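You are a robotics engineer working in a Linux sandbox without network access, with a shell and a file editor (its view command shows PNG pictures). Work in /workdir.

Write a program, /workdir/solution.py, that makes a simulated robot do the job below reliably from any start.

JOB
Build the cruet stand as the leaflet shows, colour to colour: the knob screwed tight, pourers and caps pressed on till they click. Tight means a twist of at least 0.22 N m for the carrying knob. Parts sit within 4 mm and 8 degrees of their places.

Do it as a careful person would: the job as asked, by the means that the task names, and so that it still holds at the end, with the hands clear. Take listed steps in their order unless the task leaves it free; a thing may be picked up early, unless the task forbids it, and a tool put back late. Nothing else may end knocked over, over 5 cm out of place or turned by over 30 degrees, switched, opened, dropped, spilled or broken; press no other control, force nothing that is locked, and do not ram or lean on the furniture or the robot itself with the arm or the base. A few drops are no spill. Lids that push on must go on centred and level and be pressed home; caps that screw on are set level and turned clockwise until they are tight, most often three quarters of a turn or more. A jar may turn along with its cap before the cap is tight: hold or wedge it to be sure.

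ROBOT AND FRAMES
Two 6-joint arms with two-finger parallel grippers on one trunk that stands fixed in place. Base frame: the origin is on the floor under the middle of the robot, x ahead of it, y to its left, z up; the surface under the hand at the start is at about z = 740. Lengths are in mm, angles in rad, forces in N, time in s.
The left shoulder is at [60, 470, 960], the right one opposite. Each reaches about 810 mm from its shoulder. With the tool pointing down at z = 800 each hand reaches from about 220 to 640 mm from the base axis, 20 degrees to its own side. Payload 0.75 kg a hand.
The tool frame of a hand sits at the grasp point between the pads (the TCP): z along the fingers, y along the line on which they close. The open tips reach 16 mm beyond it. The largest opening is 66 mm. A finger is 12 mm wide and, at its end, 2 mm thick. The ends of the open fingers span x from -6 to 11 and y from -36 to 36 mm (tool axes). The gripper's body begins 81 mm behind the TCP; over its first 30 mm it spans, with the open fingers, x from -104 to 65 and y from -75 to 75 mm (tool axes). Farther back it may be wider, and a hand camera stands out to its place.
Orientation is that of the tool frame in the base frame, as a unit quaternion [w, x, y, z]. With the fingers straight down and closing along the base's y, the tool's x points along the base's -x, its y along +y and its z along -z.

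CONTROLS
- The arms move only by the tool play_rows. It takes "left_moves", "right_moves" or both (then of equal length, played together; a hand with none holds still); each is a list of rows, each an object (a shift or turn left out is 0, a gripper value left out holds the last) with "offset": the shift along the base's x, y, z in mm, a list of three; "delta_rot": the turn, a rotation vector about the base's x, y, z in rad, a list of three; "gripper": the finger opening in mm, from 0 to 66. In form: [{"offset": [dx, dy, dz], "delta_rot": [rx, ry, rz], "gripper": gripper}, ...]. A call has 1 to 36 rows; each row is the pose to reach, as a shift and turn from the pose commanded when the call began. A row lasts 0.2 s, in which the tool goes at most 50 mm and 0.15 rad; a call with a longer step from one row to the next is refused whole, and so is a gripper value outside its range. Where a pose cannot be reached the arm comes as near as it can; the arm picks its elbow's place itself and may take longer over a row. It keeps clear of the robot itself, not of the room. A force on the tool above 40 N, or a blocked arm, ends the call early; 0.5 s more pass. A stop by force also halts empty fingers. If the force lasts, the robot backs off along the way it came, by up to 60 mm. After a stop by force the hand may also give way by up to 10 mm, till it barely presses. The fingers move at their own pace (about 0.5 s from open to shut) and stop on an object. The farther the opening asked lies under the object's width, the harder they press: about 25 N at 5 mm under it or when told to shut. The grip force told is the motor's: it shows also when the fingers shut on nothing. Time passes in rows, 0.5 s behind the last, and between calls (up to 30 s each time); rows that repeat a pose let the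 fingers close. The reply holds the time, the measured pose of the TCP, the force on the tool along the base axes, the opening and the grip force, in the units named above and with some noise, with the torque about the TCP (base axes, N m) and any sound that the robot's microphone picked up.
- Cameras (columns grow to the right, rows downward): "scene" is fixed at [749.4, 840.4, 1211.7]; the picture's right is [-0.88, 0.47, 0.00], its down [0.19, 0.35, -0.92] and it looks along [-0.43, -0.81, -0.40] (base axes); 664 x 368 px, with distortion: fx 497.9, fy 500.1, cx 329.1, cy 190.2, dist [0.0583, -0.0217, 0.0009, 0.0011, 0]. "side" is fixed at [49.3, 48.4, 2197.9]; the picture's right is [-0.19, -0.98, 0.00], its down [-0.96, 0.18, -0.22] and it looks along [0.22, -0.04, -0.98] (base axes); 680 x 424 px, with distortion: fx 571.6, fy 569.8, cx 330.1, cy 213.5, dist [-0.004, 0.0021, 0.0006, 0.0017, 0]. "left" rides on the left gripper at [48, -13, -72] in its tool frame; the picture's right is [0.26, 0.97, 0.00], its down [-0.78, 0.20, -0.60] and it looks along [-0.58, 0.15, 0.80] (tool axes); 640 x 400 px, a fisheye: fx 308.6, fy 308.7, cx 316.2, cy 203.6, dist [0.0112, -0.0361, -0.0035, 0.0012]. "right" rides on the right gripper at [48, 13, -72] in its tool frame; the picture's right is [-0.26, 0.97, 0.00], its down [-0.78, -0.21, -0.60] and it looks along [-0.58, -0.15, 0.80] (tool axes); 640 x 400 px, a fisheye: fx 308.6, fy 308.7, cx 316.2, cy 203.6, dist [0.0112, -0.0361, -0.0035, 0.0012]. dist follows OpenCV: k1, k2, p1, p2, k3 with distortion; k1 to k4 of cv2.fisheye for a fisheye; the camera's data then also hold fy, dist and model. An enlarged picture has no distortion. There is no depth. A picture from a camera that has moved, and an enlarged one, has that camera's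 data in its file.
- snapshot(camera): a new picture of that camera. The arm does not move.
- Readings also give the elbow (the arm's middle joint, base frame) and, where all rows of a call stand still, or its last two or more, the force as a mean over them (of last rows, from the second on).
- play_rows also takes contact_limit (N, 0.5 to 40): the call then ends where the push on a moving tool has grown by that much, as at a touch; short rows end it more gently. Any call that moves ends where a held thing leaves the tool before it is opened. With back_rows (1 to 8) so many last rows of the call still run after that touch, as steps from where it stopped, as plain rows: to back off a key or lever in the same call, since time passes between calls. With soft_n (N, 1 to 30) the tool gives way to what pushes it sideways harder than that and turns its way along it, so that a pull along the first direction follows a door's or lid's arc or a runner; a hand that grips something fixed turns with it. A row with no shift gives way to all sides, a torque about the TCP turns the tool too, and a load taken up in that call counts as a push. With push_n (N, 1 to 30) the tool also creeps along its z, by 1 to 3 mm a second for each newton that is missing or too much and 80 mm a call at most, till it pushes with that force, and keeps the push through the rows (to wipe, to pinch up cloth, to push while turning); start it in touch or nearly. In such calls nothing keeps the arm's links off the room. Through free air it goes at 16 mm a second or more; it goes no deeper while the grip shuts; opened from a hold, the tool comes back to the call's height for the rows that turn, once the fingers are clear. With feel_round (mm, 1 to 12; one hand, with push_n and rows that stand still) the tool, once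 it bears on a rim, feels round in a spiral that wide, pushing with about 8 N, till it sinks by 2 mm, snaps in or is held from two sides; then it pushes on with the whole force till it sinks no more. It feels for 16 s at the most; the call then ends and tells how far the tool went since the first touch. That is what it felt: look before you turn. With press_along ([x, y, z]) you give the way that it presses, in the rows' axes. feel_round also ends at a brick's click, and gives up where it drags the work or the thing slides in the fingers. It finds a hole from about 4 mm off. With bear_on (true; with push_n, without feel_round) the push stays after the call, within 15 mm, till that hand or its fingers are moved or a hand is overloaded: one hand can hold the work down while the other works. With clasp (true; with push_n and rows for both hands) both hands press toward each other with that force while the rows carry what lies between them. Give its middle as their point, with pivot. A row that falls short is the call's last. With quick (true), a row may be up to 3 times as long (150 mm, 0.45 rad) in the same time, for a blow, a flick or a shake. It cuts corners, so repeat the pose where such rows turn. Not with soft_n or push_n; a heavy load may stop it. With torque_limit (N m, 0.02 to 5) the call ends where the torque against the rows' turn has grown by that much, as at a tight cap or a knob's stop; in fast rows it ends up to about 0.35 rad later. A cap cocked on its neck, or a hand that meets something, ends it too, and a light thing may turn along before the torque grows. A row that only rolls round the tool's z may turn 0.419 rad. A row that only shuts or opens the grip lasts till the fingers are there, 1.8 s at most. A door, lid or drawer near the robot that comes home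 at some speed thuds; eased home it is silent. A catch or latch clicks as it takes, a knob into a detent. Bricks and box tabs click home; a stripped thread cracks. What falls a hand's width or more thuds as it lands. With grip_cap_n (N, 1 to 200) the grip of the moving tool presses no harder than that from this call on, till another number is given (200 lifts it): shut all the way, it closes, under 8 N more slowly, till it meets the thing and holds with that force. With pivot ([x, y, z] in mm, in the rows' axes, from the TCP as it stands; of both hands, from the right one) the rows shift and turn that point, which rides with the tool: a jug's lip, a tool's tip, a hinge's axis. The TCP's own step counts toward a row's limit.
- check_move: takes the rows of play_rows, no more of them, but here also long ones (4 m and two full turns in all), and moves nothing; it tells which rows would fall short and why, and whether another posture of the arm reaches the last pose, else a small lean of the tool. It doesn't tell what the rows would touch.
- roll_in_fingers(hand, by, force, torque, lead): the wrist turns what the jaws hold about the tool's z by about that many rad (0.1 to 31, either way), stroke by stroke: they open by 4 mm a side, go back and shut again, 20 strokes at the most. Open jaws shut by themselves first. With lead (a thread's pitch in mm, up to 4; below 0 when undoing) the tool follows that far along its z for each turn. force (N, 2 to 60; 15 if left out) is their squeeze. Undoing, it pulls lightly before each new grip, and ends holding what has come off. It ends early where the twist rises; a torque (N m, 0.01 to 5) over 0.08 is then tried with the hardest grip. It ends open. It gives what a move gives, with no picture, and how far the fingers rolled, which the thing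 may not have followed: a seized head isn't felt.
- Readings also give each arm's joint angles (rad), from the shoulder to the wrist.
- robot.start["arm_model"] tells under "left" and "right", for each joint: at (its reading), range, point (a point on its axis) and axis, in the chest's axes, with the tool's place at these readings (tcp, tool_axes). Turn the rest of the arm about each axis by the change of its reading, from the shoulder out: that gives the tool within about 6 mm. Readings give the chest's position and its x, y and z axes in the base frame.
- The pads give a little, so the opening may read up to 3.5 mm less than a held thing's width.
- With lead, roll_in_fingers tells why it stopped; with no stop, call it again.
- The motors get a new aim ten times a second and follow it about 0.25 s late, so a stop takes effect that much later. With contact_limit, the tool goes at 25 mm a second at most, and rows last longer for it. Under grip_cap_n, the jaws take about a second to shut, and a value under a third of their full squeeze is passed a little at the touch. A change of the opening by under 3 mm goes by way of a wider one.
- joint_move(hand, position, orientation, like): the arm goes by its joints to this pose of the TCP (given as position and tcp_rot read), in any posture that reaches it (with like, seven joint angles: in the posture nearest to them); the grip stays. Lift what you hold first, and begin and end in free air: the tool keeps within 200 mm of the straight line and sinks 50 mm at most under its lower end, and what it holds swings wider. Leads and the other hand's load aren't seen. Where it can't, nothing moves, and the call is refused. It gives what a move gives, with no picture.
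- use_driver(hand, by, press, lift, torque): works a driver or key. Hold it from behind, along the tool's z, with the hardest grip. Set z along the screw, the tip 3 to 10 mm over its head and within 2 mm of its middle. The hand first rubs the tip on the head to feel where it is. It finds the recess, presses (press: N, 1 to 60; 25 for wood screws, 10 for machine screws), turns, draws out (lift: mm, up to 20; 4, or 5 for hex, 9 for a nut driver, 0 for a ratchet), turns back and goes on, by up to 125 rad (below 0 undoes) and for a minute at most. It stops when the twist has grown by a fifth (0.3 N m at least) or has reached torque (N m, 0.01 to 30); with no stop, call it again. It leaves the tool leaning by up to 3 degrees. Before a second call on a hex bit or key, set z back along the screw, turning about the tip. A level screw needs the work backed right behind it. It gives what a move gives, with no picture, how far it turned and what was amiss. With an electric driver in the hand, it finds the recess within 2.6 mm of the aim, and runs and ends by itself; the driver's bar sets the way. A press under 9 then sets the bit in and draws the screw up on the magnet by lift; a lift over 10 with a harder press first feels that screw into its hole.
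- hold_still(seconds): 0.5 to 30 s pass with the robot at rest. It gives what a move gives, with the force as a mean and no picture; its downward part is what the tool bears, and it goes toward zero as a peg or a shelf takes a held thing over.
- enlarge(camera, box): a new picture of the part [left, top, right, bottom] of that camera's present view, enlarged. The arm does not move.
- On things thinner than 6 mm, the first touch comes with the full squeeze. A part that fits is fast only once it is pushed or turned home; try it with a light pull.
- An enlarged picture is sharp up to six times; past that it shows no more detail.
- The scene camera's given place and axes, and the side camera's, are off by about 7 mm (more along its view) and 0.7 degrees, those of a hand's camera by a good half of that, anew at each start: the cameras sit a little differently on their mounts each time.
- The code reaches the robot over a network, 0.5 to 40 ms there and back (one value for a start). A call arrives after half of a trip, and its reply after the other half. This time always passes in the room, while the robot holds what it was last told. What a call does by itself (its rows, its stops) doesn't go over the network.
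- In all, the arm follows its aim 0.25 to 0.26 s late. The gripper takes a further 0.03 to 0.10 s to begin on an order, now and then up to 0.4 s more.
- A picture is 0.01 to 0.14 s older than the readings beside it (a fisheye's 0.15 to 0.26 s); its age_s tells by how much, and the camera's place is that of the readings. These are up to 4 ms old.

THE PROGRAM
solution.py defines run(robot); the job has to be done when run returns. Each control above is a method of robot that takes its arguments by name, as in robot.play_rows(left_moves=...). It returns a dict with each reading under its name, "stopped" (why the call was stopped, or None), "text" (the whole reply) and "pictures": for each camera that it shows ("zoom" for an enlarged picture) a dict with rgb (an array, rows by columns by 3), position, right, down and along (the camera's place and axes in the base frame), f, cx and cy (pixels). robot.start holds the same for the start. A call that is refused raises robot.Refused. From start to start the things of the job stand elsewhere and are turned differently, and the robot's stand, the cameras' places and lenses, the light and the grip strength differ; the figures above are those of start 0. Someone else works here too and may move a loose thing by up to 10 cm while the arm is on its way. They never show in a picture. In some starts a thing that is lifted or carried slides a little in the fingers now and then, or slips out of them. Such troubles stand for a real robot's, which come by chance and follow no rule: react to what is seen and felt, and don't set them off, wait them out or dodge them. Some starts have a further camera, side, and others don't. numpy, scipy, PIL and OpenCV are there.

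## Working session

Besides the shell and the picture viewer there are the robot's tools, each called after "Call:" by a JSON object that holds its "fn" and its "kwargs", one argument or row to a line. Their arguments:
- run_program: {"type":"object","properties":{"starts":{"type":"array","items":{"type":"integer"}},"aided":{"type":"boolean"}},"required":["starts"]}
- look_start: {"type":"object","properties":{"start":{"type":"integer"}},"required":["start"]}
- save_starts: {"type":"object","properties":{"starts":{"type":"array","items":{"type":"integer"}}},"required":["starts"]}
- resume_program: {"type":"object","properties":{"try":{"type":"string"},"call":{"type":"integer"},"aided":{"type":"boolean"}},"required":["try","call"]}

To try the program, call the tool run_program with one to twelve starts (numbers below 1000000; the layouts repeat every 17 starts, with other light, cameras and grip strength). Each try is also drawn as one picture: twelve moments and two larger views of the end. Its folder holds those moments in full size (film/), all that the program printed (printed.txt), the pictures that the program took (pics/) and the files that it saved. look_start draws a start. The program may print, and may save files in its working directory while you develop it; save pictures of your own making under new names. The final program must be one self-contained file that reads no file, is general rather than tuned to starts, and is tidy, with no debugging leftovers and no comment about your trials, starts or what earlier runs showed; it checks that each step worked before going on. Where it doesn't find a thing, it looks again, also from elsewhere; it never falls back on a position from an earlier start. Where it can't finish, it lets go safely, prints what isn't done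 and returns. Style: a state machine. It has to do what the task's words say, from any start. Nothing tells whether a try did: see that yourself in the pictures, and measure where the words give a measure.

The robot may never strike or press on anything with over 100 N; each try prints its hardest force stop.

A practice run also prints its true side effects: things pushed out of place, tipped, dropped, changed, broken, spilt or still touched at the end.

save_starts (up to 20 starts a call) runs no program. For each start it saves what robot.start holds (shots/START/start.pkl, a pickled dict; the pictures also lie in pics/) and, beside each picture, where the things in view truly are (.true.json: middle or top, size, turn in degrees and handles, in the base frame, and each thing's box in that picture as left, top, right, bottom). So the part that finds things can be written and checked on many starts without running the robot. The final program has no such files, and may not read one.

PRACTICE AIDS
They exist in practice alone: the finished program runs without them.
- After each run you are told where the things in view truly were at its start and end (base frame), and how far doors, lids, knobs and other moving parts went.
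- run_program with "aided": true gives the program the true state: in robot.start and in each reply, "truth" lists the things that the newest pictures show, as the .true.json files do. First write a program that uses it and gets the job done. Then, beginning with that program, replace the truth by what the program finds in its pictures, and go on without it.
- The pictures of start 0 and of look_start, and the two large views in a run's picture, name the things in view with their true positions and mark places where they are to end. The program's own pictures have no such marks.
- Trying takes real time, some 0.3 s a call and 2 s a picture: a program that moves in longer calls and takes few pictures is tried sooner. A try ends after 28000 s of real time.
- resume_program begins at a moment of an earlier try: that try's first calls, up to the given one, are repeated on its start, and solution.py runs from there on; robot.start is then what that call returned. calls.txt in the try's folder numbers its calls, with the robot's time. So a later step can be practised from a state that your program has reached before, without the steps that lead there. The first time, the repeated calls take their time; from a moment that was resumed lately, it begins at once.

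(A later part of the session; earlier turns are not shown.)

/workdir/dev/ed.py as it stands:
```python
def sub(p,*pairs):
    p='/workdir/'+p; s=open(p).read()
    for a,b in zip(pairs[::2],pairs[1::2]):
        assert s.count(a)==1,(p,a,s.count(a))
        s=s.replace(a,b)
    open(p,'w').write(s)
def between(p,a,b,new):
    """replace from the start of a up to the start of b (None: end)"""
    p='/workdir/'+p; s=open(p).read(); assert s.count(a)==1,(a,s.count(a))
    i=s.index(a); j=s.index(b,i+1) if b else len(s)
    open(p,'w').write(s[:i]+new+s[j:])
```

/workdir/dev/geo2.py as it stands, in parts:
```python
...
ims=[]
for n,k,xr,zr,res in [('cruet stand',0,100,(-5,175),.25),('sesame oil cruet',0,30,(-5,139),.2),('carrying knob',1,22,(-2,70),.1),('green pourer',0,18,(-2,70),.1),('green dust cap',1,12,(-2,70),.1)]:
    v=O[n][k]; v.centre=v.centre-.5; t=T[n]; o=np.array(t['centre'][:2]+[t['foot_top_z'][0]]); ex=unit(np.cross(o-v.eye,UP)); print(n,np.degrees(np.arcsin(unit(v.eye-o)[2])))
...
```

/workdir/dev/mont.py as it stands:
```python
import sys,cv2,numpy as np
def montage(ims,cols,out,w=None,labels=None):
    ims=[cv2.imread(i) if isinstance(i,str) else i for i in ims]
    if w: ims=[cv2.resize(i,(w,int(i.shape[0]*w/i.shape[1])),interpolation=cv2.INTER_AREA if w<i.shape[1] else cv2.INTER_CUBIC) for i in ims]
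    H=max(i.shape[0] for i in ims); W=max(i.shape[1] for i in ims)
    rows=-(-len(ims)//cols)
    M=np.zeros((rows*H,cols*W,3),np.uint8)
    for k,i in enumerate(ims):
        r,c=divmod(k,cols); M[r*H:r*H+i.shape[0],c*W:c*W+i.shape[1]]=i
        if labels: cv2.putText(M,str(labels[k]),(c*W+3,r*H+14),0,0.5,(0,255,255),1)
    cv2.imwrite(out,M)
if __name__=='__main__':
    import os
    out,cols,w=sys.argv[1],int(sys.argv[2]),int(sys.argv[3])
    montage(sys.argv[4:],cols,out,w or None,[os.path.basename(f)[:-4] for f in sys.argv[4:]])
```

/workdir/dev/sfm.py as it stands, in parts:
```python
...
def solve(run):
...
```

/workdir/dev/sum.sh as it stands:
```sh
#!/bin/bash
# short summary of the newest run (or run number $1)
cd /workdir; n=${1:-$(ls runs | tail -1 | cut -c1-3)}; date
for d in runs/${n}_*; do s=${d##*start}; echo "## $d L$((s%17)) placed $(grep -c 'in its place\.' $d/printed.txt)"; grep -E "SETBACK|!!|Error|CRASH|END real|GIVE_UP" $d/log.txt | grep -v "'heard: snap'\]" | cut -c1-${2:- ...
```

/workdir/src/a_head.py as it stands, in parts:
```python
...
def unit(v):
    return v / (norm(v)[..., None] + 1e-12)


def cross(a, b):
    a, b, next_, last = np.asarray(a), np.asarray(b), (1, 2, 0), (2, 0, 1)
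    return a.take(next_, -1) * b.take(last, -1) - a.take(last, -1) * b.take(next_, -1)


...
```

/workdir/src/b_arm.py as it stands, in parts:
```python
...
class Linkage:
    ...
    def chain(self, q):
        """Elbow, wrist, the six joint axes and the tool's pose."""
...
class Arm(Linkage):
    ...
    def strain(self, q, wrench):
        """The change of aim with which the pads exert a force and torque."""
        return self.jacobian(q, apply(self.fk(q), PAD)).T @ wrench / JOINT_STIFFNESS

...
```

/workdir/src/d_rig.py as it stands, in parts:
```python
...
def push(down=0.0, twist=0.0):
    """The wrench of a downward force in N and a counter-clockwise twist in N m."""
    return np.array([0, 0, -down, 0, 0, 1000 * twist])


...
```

Call:
{"fn": "run_program", "kwargs": {
  "starts": [238,239,240],
  "aided": true
}}

```text
start 238: the program ran to its end; ended at 1601 s after 993 calls; force stops 0; side effects: none; picture: runs/019_start238/film.png
truly, at the start (base frame, mm): cruet stand middle [436.0, 30.0, 823.0], turned -90.0 degrees; olive oil cruet middle [567.0, 406.0, 810.0], turned -167.0 degrees; sesame oil cruet middle [290.0, 372.0, 810.0], turned 30.0 degrees; wine vinegar cruet middle [486.0, 454.0, 802.0], turned -69.0 degrees; cider vinegar cruet middle [555.0, 245.0, 810.0], turned -159.0 degrees; beech column middle [466.0, 295.0, 799.0], turned -90.0 degrees; neck guard middle [491.0, -218.0, 756.0], turned -93.0 degrees; beech collar middle [275.0, 226.0, 754.0], turned -108.0 degrees; brass washer middle [321.0, 295.0, 757.0], turned -90.0 degrees; carrying knob middle [250.0, 97.0, 774.0], turned -106.0 degrees; green pourer middle [309.0, 53.0, 768.0], turned 175.0 degrees; yellow pourer middle [319.0, -250.0, 761.0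], turned 116.0 degrees; red pourer middle [303.0, -369.0, 776.0], turned 47.0 degrees; blue pourer middle [302.0, -63.0, 768.0], turned -39.0 degrees; green dust cap middle [415.0, -359.0, 757.0], turned 57.0 degrees; yellow dust cap middle [246.0, -235.0, 749.0], turned 146.0 degrees
truly, at the end (base frame, mm): cruet stand middle [436.0, 30.0, 823.0], turned -90.0 degrees; olive oil cruet middle [435.0, 91.0, 820.0], turned 152.0 degrees; sesame oil cruet middle [376.0, 29.0, 820.0], turned -146.0 degrees; wine vinegar cruet middle [436.0, -30.0, 820.0], turned 24.0 degrees; cider vinegar cruet middle [495.0, 30.0, 820.0], turned -160.0 degrees; beech column middle [436.0, 31.0, 809.0], turned -80.0 degrees; neck guard middle [435.0, 30.0, 869.0], turned 0.0 degrees; beech collar middle [436.0, 31.0, 883.0], turned 57.0 degrees; brass washer middle [436.0, 31.0, 890.0], turned 0.0 degrees; carrying knob middle [436.0, 30.0, 925.0], turned 11.0 degrees; green pourer middle [435.0, 91.0, 895.0], turned 115.0 degrees; yellow pourer middle [376.0, 29.0, 895.0], turned -85.0 degrees; red pourer middle [436.0, -30.0, 895.0], turned -77.0 degrees; blue pourer middle [495.0, 30.0, 895.0], turned -79.0 degrees; green dust cap middle [435.0, 91.0, 920.0], turned -64.0 degrees; yellow dust cap middle [376.0, 29.0, 920.0], turned 42.0 degrees
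The red cruet is in its place.
The blue cruet is in its place.
The yellow cruet is in its place.
The green cruet is in its place.
The column is in its place.
The guard is in its place.
The collar is in its place.
The washer is in its place.
The knob is in its place.
The green pourer is in its place.
The blue pourer is in its place.
The yellow pourer is in its place.
The red pourer is in its place.
The green cap is in its place.
The blue cap is in its place.
The yellow cap is in its place.
The red cap is in its place.

start 239: the program ran to its end; ended at 924 s after 654 calls; force stops 0; side effects: cs knob is still touched; picture: runs/019_start239/film.png
truly, at the start (base frame, mm): cruet stand middle [513.0, 20.0, 823.0], turned -8.0 degrees; olive oil cruet middle [496.0, 464.0, 802.0], turned 67.0 degrees; sesame oil cruet middle [295.0, 231.0, 802.0], turned 53.0 degrees; wine vinegar cruet middle [609.0, 407.0, 810.0], turned -128.0 degrees; cider vinegar cruet middle [489.0, 229.0, 810.0], turned 24.0 degrees; beech column middle [516.0, 295.0, 799.0], turned -90.0 degrees; neck guard middle [534.0, -200.0, 756.0], turned -90.0 degrees; beech collar middle [333.0, 90.0, 746.0], turned 33.0 degrees; brass washer middle [371.0, 295.0, 757.0], turned -90.0 degrees; carrying knob middle [381.0, 415.0, 782.0], turned 50.0 degrees; green pourer middle [486.0, -380.0, 768.0], turned -69.0 degrees; yellow pourer middle [302.0, -78.0, 768.0], turned -150.0 degrees; red pourer middle [301.0, -382.0, 768.0], turned -130.0 degrees; blue pourer middle [290.0, -273.0, 768.0], turned 45.0 degrees; green dust cap middle [403.0, -122.0, 757.0], turned -39.0 degrees; yellow dust cap middle [369.0, -389.0, 749.0], turned 107.0 degrees
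truly, at the end (base frame, mm): cruet stand middle [514.0, 20.0, 823.0], turned -8.0 degrees; olive oil cruet middle [454.0, 29.0, 820.0], turned -49.0 degrees; sesame oil cruet middle [506.0, -39.0, 820.0], turned -156.0 degrees; wine vinegar cruet middle [573.0, 12.0, 820.0], turned 111.0 degrees; cider vinegar cruet middle [521.0, 80.0, 820.0], turned -14.0 degrees; beech column middle [514.0, 20.0, 809.0], turned -154.0 degrees; neck guard middle [514.0, 20.0, 869.0], turned -8.0 degrees; beech collar middle [514.0, 20.0, 883.0], turned 164.0 degrees; brass washer middle [514.0, 20.0, 890.0], turned 119.0 degrees; carrying knob middle [514.0, 20.0, 929.0], turned -162.0 degrees; green pourer middle [486.0, -380.0, 768.0], turned -69.0 degrees; yellow pourer middle [302.0, -78.0, 768.0], turned -150.0 degrees; red pourer middle [301.0, -382.0, 768.0], turned -130.0 degrees; blue pourer middle [290.0, -273.0, 768.0], turned 45.0 degrees; green dust cap middle [403.0, -122.0, 757.0], turned -39.0 degrees; yellow dust cap middle [369.0, -389.0, 749.0], turned 107.0 degrees
The red cruet is in its place.
The yellow cruet is in its place.
The blue cruet is in its place.
The green cruet is in its place.
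The column is in its place.
The guard is in its place.
The collar is in its place.
Setback: the washer does not go in
The washer is in its place.

start 240: the program ran to its end; ended at 1012 s after 701 calls; force stops 0; side effects: none; picture: runs/019_start240/film.png
truly, at the start (base frame, mm): cruet stand middle [447.0, -52.0, 823.0], turned 88.0 degrees; olive oil cruet middle [367.0, 405.0, 764.0], turned 5.0 degrees; sesame oil cruet middle [490.0, 101.0, 810.0], turned 89.0 degrees; wine vinegar cruet middle [700.0, 312.0, 764.0], turned -90.0 degrees; cider vinegar cruet middle [547.0, 251.0, 810.0], turned 82.0 degrees; beech column middle [516.0, 195.0, 799.0], turned -90.0 degrees; neck guard middle [505.0, -326.0, 756.0], turned -2.0 degrees; beech collar middle [600.0, 158.0, 754.0], turned 97.0 degrees; brass washer middle [371.0, 195.0, 757.0], turned -90.0 degrees; carrying knob middle [596.0, -13.0, 774.0], turned 148.0 degrees; green pourer middle [365.0, -377.0, 776.0], turned 175.0 degrees; yellow pourer middle [295.0, -140.0, 768.0], turned -138.0 degrees; red pourer middle [283.0, -303.0, 768.0], turned 32.0 degrees; blue pourer middle [405.0, -500.0, 768.0], turned 164.0 degrees; green dust cap middle [317.0, -495.0, 749.0], turned 85.0 degrees; yellow dust cap middle [555.0, -490.0, 749.0], turned -3.0 degrees
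truly, at the end (base frame, mm): cruet stand middle [434.0, -68.0, 823.0], turned 96.0 degrees; olive oil cruet middle [440.0, -128.0, 820.0], turned -150.0 degrees; sesame oil cruet middle [494.0, -62.0, 820.0], turned -4.0 degrees; wine vinegar cruet middle [428.0, -8.0, 820.0], turned 175.0 degrees; cider vinegar cruet middle [374.0, -74.0, 820.0], turned 105.0 degrees; beech column middle [435.0, -68.0, 809.0], turned -82.0 degrees; neck guard middle [434.0, -68.0, 869.0], turned 6.0 degrees; beech collar middle [435.0, -68.0, 883.0], turned 91.0 degrees; brass washer middle [435.0, -68.0, 890.0], turned 71.0 degrees; carrying knob middle [434.0, -68.0, 931.0], turned 15.0 degrees; green pourer middle [364.0, -377.0, 776.0], turned 175.0 degrees; yellow pourer middle [295.0, -140.0, 768.0], turned -138.0 degrees; red pourer middle [283.0, -303.0, 768.0], turned 32.0 degrees; blue pourer middle [405.0, -500.0, 768.0], turned 164.0 degrees; green dust cap middle [317.0, -495.0, 749.0], turned 85.0 degrees; yellow dust cap middle [555.0, -490.0, 749.0], turned -3.0 degrees
The green cruet is in its place.
The yellow cruet is in its place.
The blue cruet is in its place.
The red cruet is in its place.
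The column is in its place.
The guard is in its place.
The collar is in its place.
The washer is in its place.
Setback: the knob does not sit in its place
Setback: the stand is not where it was
Setback: the left arm was stopped: stopped in row 4 (right hand): the held thing left the tool; the commanded pose is now the measured one
Setback: a move was refused: row 1 steps farther than a row can; nothing moved
Setback: a move was refused: row 1 steps farther than a row can; nothing moved
Setback: a move was refused: row 1 steps farther than a row can; nothing moved
Setback: a move was refused: row 1 steps farther than a row can; nothing moved
Setback: a move was refused: row 1 steps farther than a row can; nothing moved
Setback: a move was refused: row 1 steps farther than a row can; nothing moved
Setback: a move was refused: row 1 steps farther than a row can; nothing moved
Setback: a move was refused: row 1 steps farther than a row can; nothing moved
Not done: knob, green pourer, yellow pourer, red pourer, blue pourer, green cap, yellow cap, red cap, blue cap (a move was refused: row 1 steps farther than a row can; nothing moved).
```

```bash
cd /workdir; dev/sum.sh
```

```text
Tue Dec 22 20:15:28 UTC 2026
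## runs/019_start238 L0 placed 17
 993 1601.0 END real 3367.58 cpu 167.54 {'joint_move': array([32. , 34.4]), 'hold_still': array([171. , 291.9]), 'enlarge': array([261. , 326.6]), 'pl
## runs/019_start239 L1 placed 8
 506  662.2 SETBACK the washer does not go in
 654  924.5 CRASH Traceback (most recent call last):
ValueError: setting an array element with a sequence. The requested array has an inhomogeneous shape after 1 dimensions. The detected shape was (19,) 
 654  924.5 END real 1926.9 cpu 119.84 {'joint_move': array([32., 36.]), 'hold_still': array([118. , 195.5]), 'enlarge': array([173., 211.]), 'play_ro
## runs/019_start240 L2 placed 8
 629  928.7 SETBACK the knob does not sit in its place
 649  958.5 SETBACK the stand is not where it was
 651  961.6 !! play_rows ['stopped in row 4 (right hand): the held thing left the tool; the commanded pose is now the measured one']
 651  961.6 SETBACK the left arm was stopped: stopped in row 4 (right hand): the held thing left the tool; the commanded pose is now the measured one
 693 1011.3 SETBACK a move was refused: row 1 steps farther than a row can; nothing moved
 694 1011.3 SETBACK a move was refused: row 1 steps farther than a row can; nothing moved
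 695 1011.3 SETBACK a move was refused: row 1 steps farther than a row can; nothing moved
 696 1011.3 SETBACK a move was refused: row 1 steps farther than a row can; nothing moved
 697 1011.3 SETBACK a move was refused: row 1 steps farther than a row can; nothing moved
 698 1011.3 SETBACK a move was refused: row 1 steps farther than a row can; nothing moved
 699 1011.3 SETBACK a move was refused: row 1 steps farther than a row can; nothing moved
 700 1011.3 SETBACK a move was refused: row 1 steps farther than a row can; nothing moved
 700 1011.3 == GIVE_UP knob real 2010
 701 1011.3 END real 2010.51 cpu 145.95 {'joint_move': array([32. , 37.9]), 'hold_still': array([127. , 193.6]), 'enlarge': array([171. , 205.5]), 'pl
```

```bash
cd /workdir
tail -1 runs/019_start238/log.txt | cut -c130-; for s in 238 239 240; do echo "## $s"; sed -n '/== INSERT knob/,/== CHOOSE\|== RECOVER/p' runs/019_start$s/log.txt | grep -E "gate|range|turn|\[\('carr|check |checked|!!" | sed "s/'carrying knob', //; s/'cruet stand', //; s/\.0\([],)]\)/\1/g" | cut -c13-150 | head -$([ $s = 238 ] && echo 44 || echo 22); done
```

```text
([261. , 326.6]), 'play_rows': array([ 529. , 2455.4])}
## 238
gate 15.0 1 [-0.1  0.3 -7.3]
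[([436, 30, 932], -2), ([436, 30, 823], -90)]
range [-80.  80.]
turn -40.0 [-1.4 -0.4 -6.8] [-10.3, 7, 0.8] [-0.07, -0.14, 0.18]
turn -80.0 [-1.6  0.2 -6.4] [-15.2, 10.1, -0.8] [-0.1, -0.04, 0.2]
0 [([436, 30, 932], -82), ([436, 30, 823], -90)]
turn 0.0 [-1.3  1.6 -7.9] [9.2, -12.1, 1.6] [-0.11, -0.05, 0.11]
turn -80.0 [-0.8  1.5 -7.2] [-16.7, 11.2, -1.1] [-0.09, -0.21, 0.21]
1 [([436, 30, 932], 120), ([436, 30, 823], -90)]
turn 0.0 [-1.4  1.3 -9.7] [8.4, -11.7, 2.7] [0.09, -0.12, 0.1]
turn -80.0 [-1.   1.1 -9. ] [-17.3, 11, -0.3] [-0.12, -0.13, 0.19]
2 [([436, 30, 931], -40), ([436, 30, 823], -90)]
turn 0.0 [ -1.2   1.3 -10.3] [10.6, -13.8, 2.3] [0.2, 0.04, 0.08]
turn -80.0 [-0.9  1.4 -9.6] [-17.2, 10.9, 0.7] [0, -0.03, 0.24]
3 [([436, 30, 930], 159), ([436, 30, 823], -90)]
turn 0.0 [ -1.2   1.7 -11. ] [8.8, -11.2, 0] [-0.28, -0.16, 0.16]
turn -80.0 [ -0.5   1.5 -10.5] [-17.5, 11.7, -0.1] [-0.19, -0.23, 0.21]
4 [([436, 30, 930], -4), ([436, 30, 823], -90)]
turn 0.0 [ -0.8   1.2 -11.3] [10.6, -14.2, 2.1] [0.08, 0.05, 0.11]
turn -80.0 [ -0.9   1.1 -10.6] [3.6, -3.1, 9.6] [0.21, 0.05, 0.01]
5 [([436, 30, 929], -164), ([436, 30, 823], -90)]
turn 0.0 [ -1.2   1.5 -12. ] [7.7, -10.3, -0.1] [-0.05, -0.27, 0.08]
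turn -80.0 [ -0.8   1.5 -11.4] [-18.1, 11.7, -0.8] [-0.12, -0.22, 0.23]
6 [([436, 30, 929], 37), ([436, 30, 823], -90)]
turn 0.0 [ -1.3   1.2 -12.5] [10.9, -13.7, 2] [0.12, 0.02, 0.1]
turn -80.0 [ -0.6   1.1 -11.7] [-16.3, 10.8, -0.4] [-0.04, -0.12, 0.22]
7 [([436, 30, 928], -120), ([436, 30, 823], -90)]
turn 0.0 [ -1.3   1.6 -13.1] [7.1, -10.7, 0.2] [-0.07, -0.32, 0.11]
turn -80.0 [ -0.6   1.4 -12.7] [-17.1, 10.8, -0.3] [-0.11, -0.22, 0.21]
8 [([436, 30, 928], 82), ([436, 30, 823], -90)]
turn 0.0 [ -1.5   1.  -12.9] [5.9, -10.3, 0.6] [-0.11, -0.32, 0.07]
turn -80.0 [ -0.3   1.3 -12.3] [-10.8, 5.8, 0.8] [0.08, 0.1, 0.14]
9 [([436, 30, 927], -75), ([436, 30, 823], -90)]
turn 0.0 [ -1.2   1.3 -13.3] [8.5, -10.2, 1.9] [-0.02, -0.16, 0.06]
turn -80.0 [ -0.5   1.3 -13. ] [-18.7, 12, 0.6] [-0.05, -0.14, 0.18]
10 [([436, 30, 927], 127), ([436, 30, 823], -90)]
turn 0.0 [ -1.3   1.8 -13.3] [11, -14, 2.4] [0.15, 0.02, 0.09]
turn -80.0 [  0.1   1.7 -12.8] [-17.8, 12.1, -0.6] [-0.02, -0.12, 0.23]
11 [([436, 30, 926], -31), ([436, 30, 823], -90)]
turn 0.0 [ -1.5   2.1 -13.5] [3.3, -6.1, 0.1] [-0.33, -0.23, 0.12]
turn -80.0 [  0.2   1.9 -12.9] [-18.2, 12.6, -0.2] [-0.08, -0.19, 0.23]
12 [([436, 30, 925], 171), ([436, 30, 823], -90)]
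turn 0.0 [ -1.4   2.1 -13.2] [11.2, -15.8, 1.9] [0.07, 0.01, 0.06]
turn -80.0 [ -0.2   1.7 -13. ] [-16.7, 11.8, -0.3] [-0.08, -0.16, 0.25]
## 239
gate 15.0 1 [-0.4  0.2 -7.5]
[([514, 20, 932], 137), ([514, 20, 823], -8)]
range [-56.  40.]
turn -28.0 [ 0.6 -1.1 -7.2] [-15, 10.5, 0.5] [-0.3, 0.25, 0.19]
turn -56.0 [ 0.1 -1.9 -7.1] [-20.3, 11.3, 0.5] [-0.08, 0.25, 0.2]
0 [([514, 20, 932], 80), ([514, 20, 823], -8)]
turn -8.0 [-0.1  1.1 -8.6] [-10.4, 7, 0.8] [-0.24, 0.15, 0.13]
turn -56.0 [ 0.7 -0.1 -8.2] [-18.7, 10.3, -0.6] [0.22, 0.44, 0.23]
1 [([514, 20, 932], -17), ([514, 20, 823], -8)]
turn -8.0 [-0.3  0.6 -9.9] [-11.9, 9.1, -0.2] [-0.21, -0.16, 0.16]
turn -56.0 [ 0.7  0.  -9.6] [-19.5, 11.7, -0.6] [0.07, -0.02, 0.2]
2 [([514, 20, 931], -113), ([514, 20, 823], -8)]
turn -8.0 [ -0.7   1.4 -11.5] [-6.5, 5.5, 1.3] [-0.27, 0.18, 0.15]
turn -56.0 [  1.    0.6 -11.4] [-12.2, 6.9, 1] [0.21, 0.54, 0.22]
3 [([514, 20, 931], 151), ([514, 20, 823], -8)]
turn -8.0 [ -0.4   0.5 -13.1] [-10.8, 8.5, 1] [-0.21, -0.14, 0.16]
turn -56.0 [  0.2  -0.4 -12.8] [-20.1, 10.9, 0] [-0.02, -0.08, 0.24]
4 [([514, 20, 931], 54), ([514, 20, 823], -8)]
turn -8.0 [ -0.6   0.5 -14.5] [-12.1, 9.3, 0.9] [-0.16, -0.19, 0.15]
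turn -56.0 [  0.2  -0.3 -14.3] [-18.8, 11.3, -0.2] [0.01, -0.1, 0.24]
5 [([514, 20, 930], -44), ([514, 20, 823], -8)]
turn -8.0 [ -0.6   0.8 -16.3] [-11.2, 9.1, 0.3] [-0.12, -0.08, 0.13]
## 240
gate 15.0 1 [-0.1  0.1 -7.5]
[([447, -52, 932], 153), ([447, -52, 823], 88)]
range [-52.  40.]
turn -26.0 [-0.9 -0.7 -6.8] [-9.3, 7.8, 0.5] [-0.15, -0.22, 0.16]
turn -52.0 [-1.9 -0.2 -6.9] [-15.7, 10.7, 0.2] [0.05, 0.02, 0.22]
0 [([447, -52, 932], 103), ([447, -52, 823], 88)]
turn -6.0 [ -1.3   1.1 -10.3] [-7.8, 7.5, 1.9] [-0.14, -0.26, 0.12]
turn -52.0 [ -0.8   1.6 -10.2] [-15.4, 9, -0.1] [-0.23, 0.12, 0.26]
1 [([447, -52, 932], 12), ([447, -52, 823], 88)]
turn -6.0 [ -1.3   0.9 -12.1] [-9, 8.6, 1.5] [-0.12, -0.25, 0.13]
turn -52.0 [ -1.2   1.3 -11.9] [-14.4, 8.8, -0.4] [-0.2, 0.13, 0.28]
2 [([447, -52, 932], -78), ([447, -52, 823], 88)]
turn -6.0 [ -1.9   1.5 -15.9] [-4.3, 3.4, 1.4] [-0.04, -0.27, 0.14]
turn -52.0 [ -2.9  -0.5 -15.8] [-13, 8.5, -0.1] [-0.08, 0.18, 0.27]
3 [([449, -49, 931], -169), ([449, -49, 823], 90)]
turn -6.0 [ -3.   -3.1 -17.9] [-11, 12.1, 2.5] [0.06, -0.4, 0.12]
turn -52.0 [ -4.   -2.7 -18. ] [-13.7, 9.2, 0.3] [-0.13, 0.2, 0.25]
4 [([449, -49, 931], 99), ([449, -49, 823], 90)]
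turn -6.0 [ -3.4  -2.3 -20.4] [-7.8, 9, 1.2] [-0.04, -0.29, 0.08]
turn -52.0 [ -3.8  -1.4 -20.6] [-14.4, 10.7, -0.4] [-0.07, -0.21, 0.24]
5 [([449, -49, 931], 7), ([449, -49, 823], 90)]
turn -6.0 [ -1.5   0.9 -26.8] [-9.5, 8.5, 3.4] [-0.1, -0.09, 0.06]
```

```bash
cd /workdir; awk '/== /{if(s)T[s]+=$2-t; s=$4; t=$2} END{for(k in T) printf "%s %d, ", k, T[k]; print ""}' runs/019_start238/log.txt; grep -h " gate" runs/019*/log.txt | awk '$5>1' | wc -l;  sed -n '/== ALIGN washer/,/SETBACK/p' runs/019_start239/log.txt | head -36 | cut -c13-150 | grep -v ==; cat > dev/mv.py <<'E'
from lib import *
D=[]
for f in sum((glob.glob(f'/workdir/runs/{r}*/moves.pkl') for r in sys.argv[1:]),[]):
    arms,M=pickle.load(open(f,'rb')); A={a.name:a for a in arms}; last={}
    for m in M:
        m['A']=A[m['arm']]; m['prev']=last.get(m['arm']); last[m['arm']]=m
        if m['prev'] is not None: D.append(m)
free=[m for m in D if m['state'] in('LOOK','REACH','CARRY','ALIGN','SEARCH') and m['asked'] is not None]
print(len(D),len(free))
for j in range(6):
    X=[];Y=[]
    for m in free:
        a=m['A']; dq=m['q'][j]-m['prev']['q'][j]
        if abs(m['way'][j])<1 or np.sign(dq)!=m['way'][j] or abs(dq)<.003: continue
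        elbow,wrist,axes,tool=a.chain(m['q']); links=unit(np.array([elbow-a.shoulder,wrist-elbow,tool[:3,2],tool[:3,0]]))
        g=axes[j]@cross(links,-UP).T; w=m['way'][j]; sg=a.sag(m['q'])[j]*1e3
        load=(m['held']=='cruet')*a.strain(m['q'],push(1))[j]*1e3
        X.append([*g,-w,-w*abs(sg+1.6*load)/10,-w*(m['rows']==2),load,m['arm']=='left',m['arm']=='right']); Y.append((m['q'][j]-m['aim'][j])*1e3)
    X=np.array(X,float);Y=np.array(Y); old=Y-X[:,:3]@JOINT_SAG[j]*1e3-X[:,4]*JOINT_PLAY[j]*1e3-X[:,7]*1.6
    c=np.linalg.solve(X.T@X+.3*np.eye(X.shape[1]),X.T@Y); print(j,len(Y),'old %.2f/%.2f new %.2f'%(old.mean(),old.std(),(Y-X@c).std()),c.round(1))
E
cd dev; python mv.py 019
```

```text
SET_DOWN 15, RELEASE 67, GRASP 117, CHOOSE 0, CARRY 279, SCREW 304, REACH 184, CHECK 17, INSERT 136, ALIGN 102, SURVEY 76, PRESS 28, LOOK 254, 
4
measure | washer m0.68/0.86/0.44 d[ 1.8 -0.8  0.3] t2.8 | stand m0.67/0.67/0.56 d[ 0.1 -0.2  0.1] t0.1 | link [-0.9  0.3  0. ]
lower 26.0 aimed 26.92 [  0.8  -0.  -27.6] [5.3, -5.4, 3.8]
lower 26.0 aimed 24.36 [ -0.7   0.2 -27.4] [2.9, -2.7, 2.7]
lower 26.0 aimed 21.96 [  0.1  -0.2 -23. ] [3.7, -3.8, 4.4]
measure | washer m0.71/0.80/0.56 d[ 0.8 -1.3  0.6] t1.8 | stand m0.68/0.67/0.55 d[ 0.1 -0.   0. ] t0.1 | link [-0.3  0.1 -0.4]
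lower 10.0 aimed 19.81 [  0.9  -1.1 -21.3] [0.2, 1.9, 2.9]
lower 10.0 aimed 16.31 [  0.4  -0.4 -17.5] [0.5, 1.7, 3.1]
lower 10.0 aimed 12.81 [ -0.4   0.6 -15.9] [6.1, -4.9, 8.8]
lower 10.0 aimed 9.31 [ -0.8   0.5 -15.6] [4.8, -3.4, 9.3]
lower 10.0 aimed 5.81 [ -0.7   0.6 -15. ] [3.4, -2.5, 10.8]
lower 10.0 aimed 2.31 [ -0.5   0.4 -14.9] [2.6, -2.3, 11.3]
measure | washer m0.63/0.72/0.48 d[ 0.9 -1.3  0.9] t7.3 | stand m0.69/0.67/0.66 d[ 0.7 -0.   0.3] t0.1 | link [-0.6 -0.4  0.1]
gate 17.0 1 [ -0.7   1.4 -15.4]
lower 10.0 aimed 24.62 [ -0.2   0.3 -27.7] [2.7, -1.2, 5.2]
lower 10.0 aimed 21.12 [ -0.1   0.4 -24.1] [2.5, -0.8, 4.6]
lower 10.0 aimed 17.62 [  0.5  -0.3 -19.5] [0.0, 0.3, 3.3]
lower 10.0 aimed 14.12 [  0.3   0.2 -15.7] [0.5, 0.7, 3.7]
lower 10.0 aimed 10.62 [ -0.1   0.1 -15.6] [-0.9, 0.6, 6.4]
lower 10.0 aimed 7.12 [ -0.4   0.4 -15.8] [-2.4, 3.2, 9.9]
lower 10.0 aimed 3.62 [ -1.    0.9 -14.9] [-0.5, 0.8, 12.3]
measure | washer m0.80/0.84/0.68 d[ 0.7 -0.8  1.4] t2.3 | stand m0.68/0.66/0.55 d[0.2 0.1 0.3] t0.1 | link [-0.7  0.1 -0.1]
gate 17.0 2 [ -2.    2.6 -16.3]
lower 10.0 aimed 24.15 [  0.7   0.1 -25.2] [1.5, -1.9, 2.3]
lower 10.0 aimed 20.65 [ -0.9   0.6 -23.4] [2.6, -0.6, 4.2]
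lower 10.0 aimed 17.15 [  0.6   0.7 -20.2] [0.3, -1.3, 3.5]
lower 10.0 aimed 13.65 [  0.3  -0.4 -16.3] [3.5, -1.8, 4.2]
lower 10.0 aimed 10.15 [  0.   -0.2 -14.7] [-1.4, 2.2, 5.5]
lower 10.0 aimed 6.65 [ -0.3  -0.1 -14.8] [-4.5, 4.4, 8.2]
lower 10.0 aimed 3.15 [ -0.5   0.4 -14.6] [-2.6, 1.7, 10.7]
measure | washer m0.83/0.86/0.74 d[ 0.8 -1.3  1.1] t2.1 | stand m0.71/0.70/0.46 d[ 0.3 -0.3  0.1] t0.1 | link [-0.5  0.1 -0.2]
gate 17.0 3 [ -1.2   1.3 -15.6]
lower 10.0 aimed 24.23 [  0.5   0.5 -26. ] [1.4, -2.1, 3.1]
lower 10.0 aimed 20.73 [ -0.3   0.6 -24. ] [2.4, -1.6, 3.7]
lower 10.0 aimed 17.23 [  0.6  -0.5 -19.8] [0.5, 1.3, 3.5]
1130 314
0 170 old -2.92/33.04 new 32.78 [-0.2  1.5 -1.5 -0.9  7.8  0.   2.4 -0.1 -5.3 -1.1]
1 216 old 5.07/48.55 new 46.60 [44.2 -4.1 17.4 -1.3  8.6 13.7  2.3 -0.4 19.7  9.9]
2 239 old -12.55/110.51 new 107.05 [-44.7 -66.7  46.3 -26.5  51.2 -26.7 -27.9  20.6  46.5  67.6]
3 249 old -4.12/73.74 new 72.46 [ -1.7  -0.  -32.2  -1.9  11.8   8.7 -14.    1.7  -4.9  -6.2]
4 238 old 1.86/65.85 new 62.66 [  6.3 107.8 -45.9  17.1  25.3 -51.4 -13.5   7.5 -72.8 -70.3]
5 259 old 8.62/108.46 new 106.73 [ 108.  -131.3   -0.   -20.8   24.8   -1.2  -14.3  -15.3   11.2    6.5]
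```

```bash
cd /workdir; wc -l src/*.py dev/*.py dev/*.sh
```

```text
   108 src/a_head.py
   130 src/b_arm.py
   255 src/b_shapes.py
    67 src/b_zparts.py
   197 src/c_view.py
   120 src/c_zfit.py
   173 src/d_rig.py
   240 src/e_find.py
   103 src/f_scene.py
   321 src/g_plan.py
   469 src/h_job.py
    52 dev/devrun.py
    18 dev/draw.py
    11 dev/ed.py
    32 dev/exp_fine.py
    47 dev/exp_geo.py
    13 dev/exp_survey.py
     6 dev/f1.py
     9 dev/f2.py
     8 dev/f3.py
     8 dev/f4.py
    38 dev/fit2.py
    66 dev/fitm.py
     8 dev/g6.py
    15 dev/geo1.py
    31 dev/geo2.py
    30 dev/kin.py
     9 dev/lf.py
    28 dev/lib.py
     8 dev/m.py
    15 dev/mont.py
    20 dev/mv.py
    10 dev/offl.py
    18 dev/order_survey.py
    18 dev/p1.py
     7 dev/p2.py
    55 dev/pick_survey.py
    10 dev/prep_sv.py
    92 dev/sfm.py
    27 dev/shape.py
    26 dev/stiff.py
    16 dev/t1.py
     6 dev/t10.py
     7 dev/t11.py
    12 dev/t2.py
    10 dev/t3.py
    15 dev/t4.py
    25 dev/t5.py
    34 dev/t6.py
    17 dev/t7.py
    21 dev/t8.py
    16 dev/t9.py
    27 dev/tcal.py
     8 dev/truth.py
    32 dev/x_screw.py
     3 dev/go.sh
     4 dev/sum.sh
  3171 total
```

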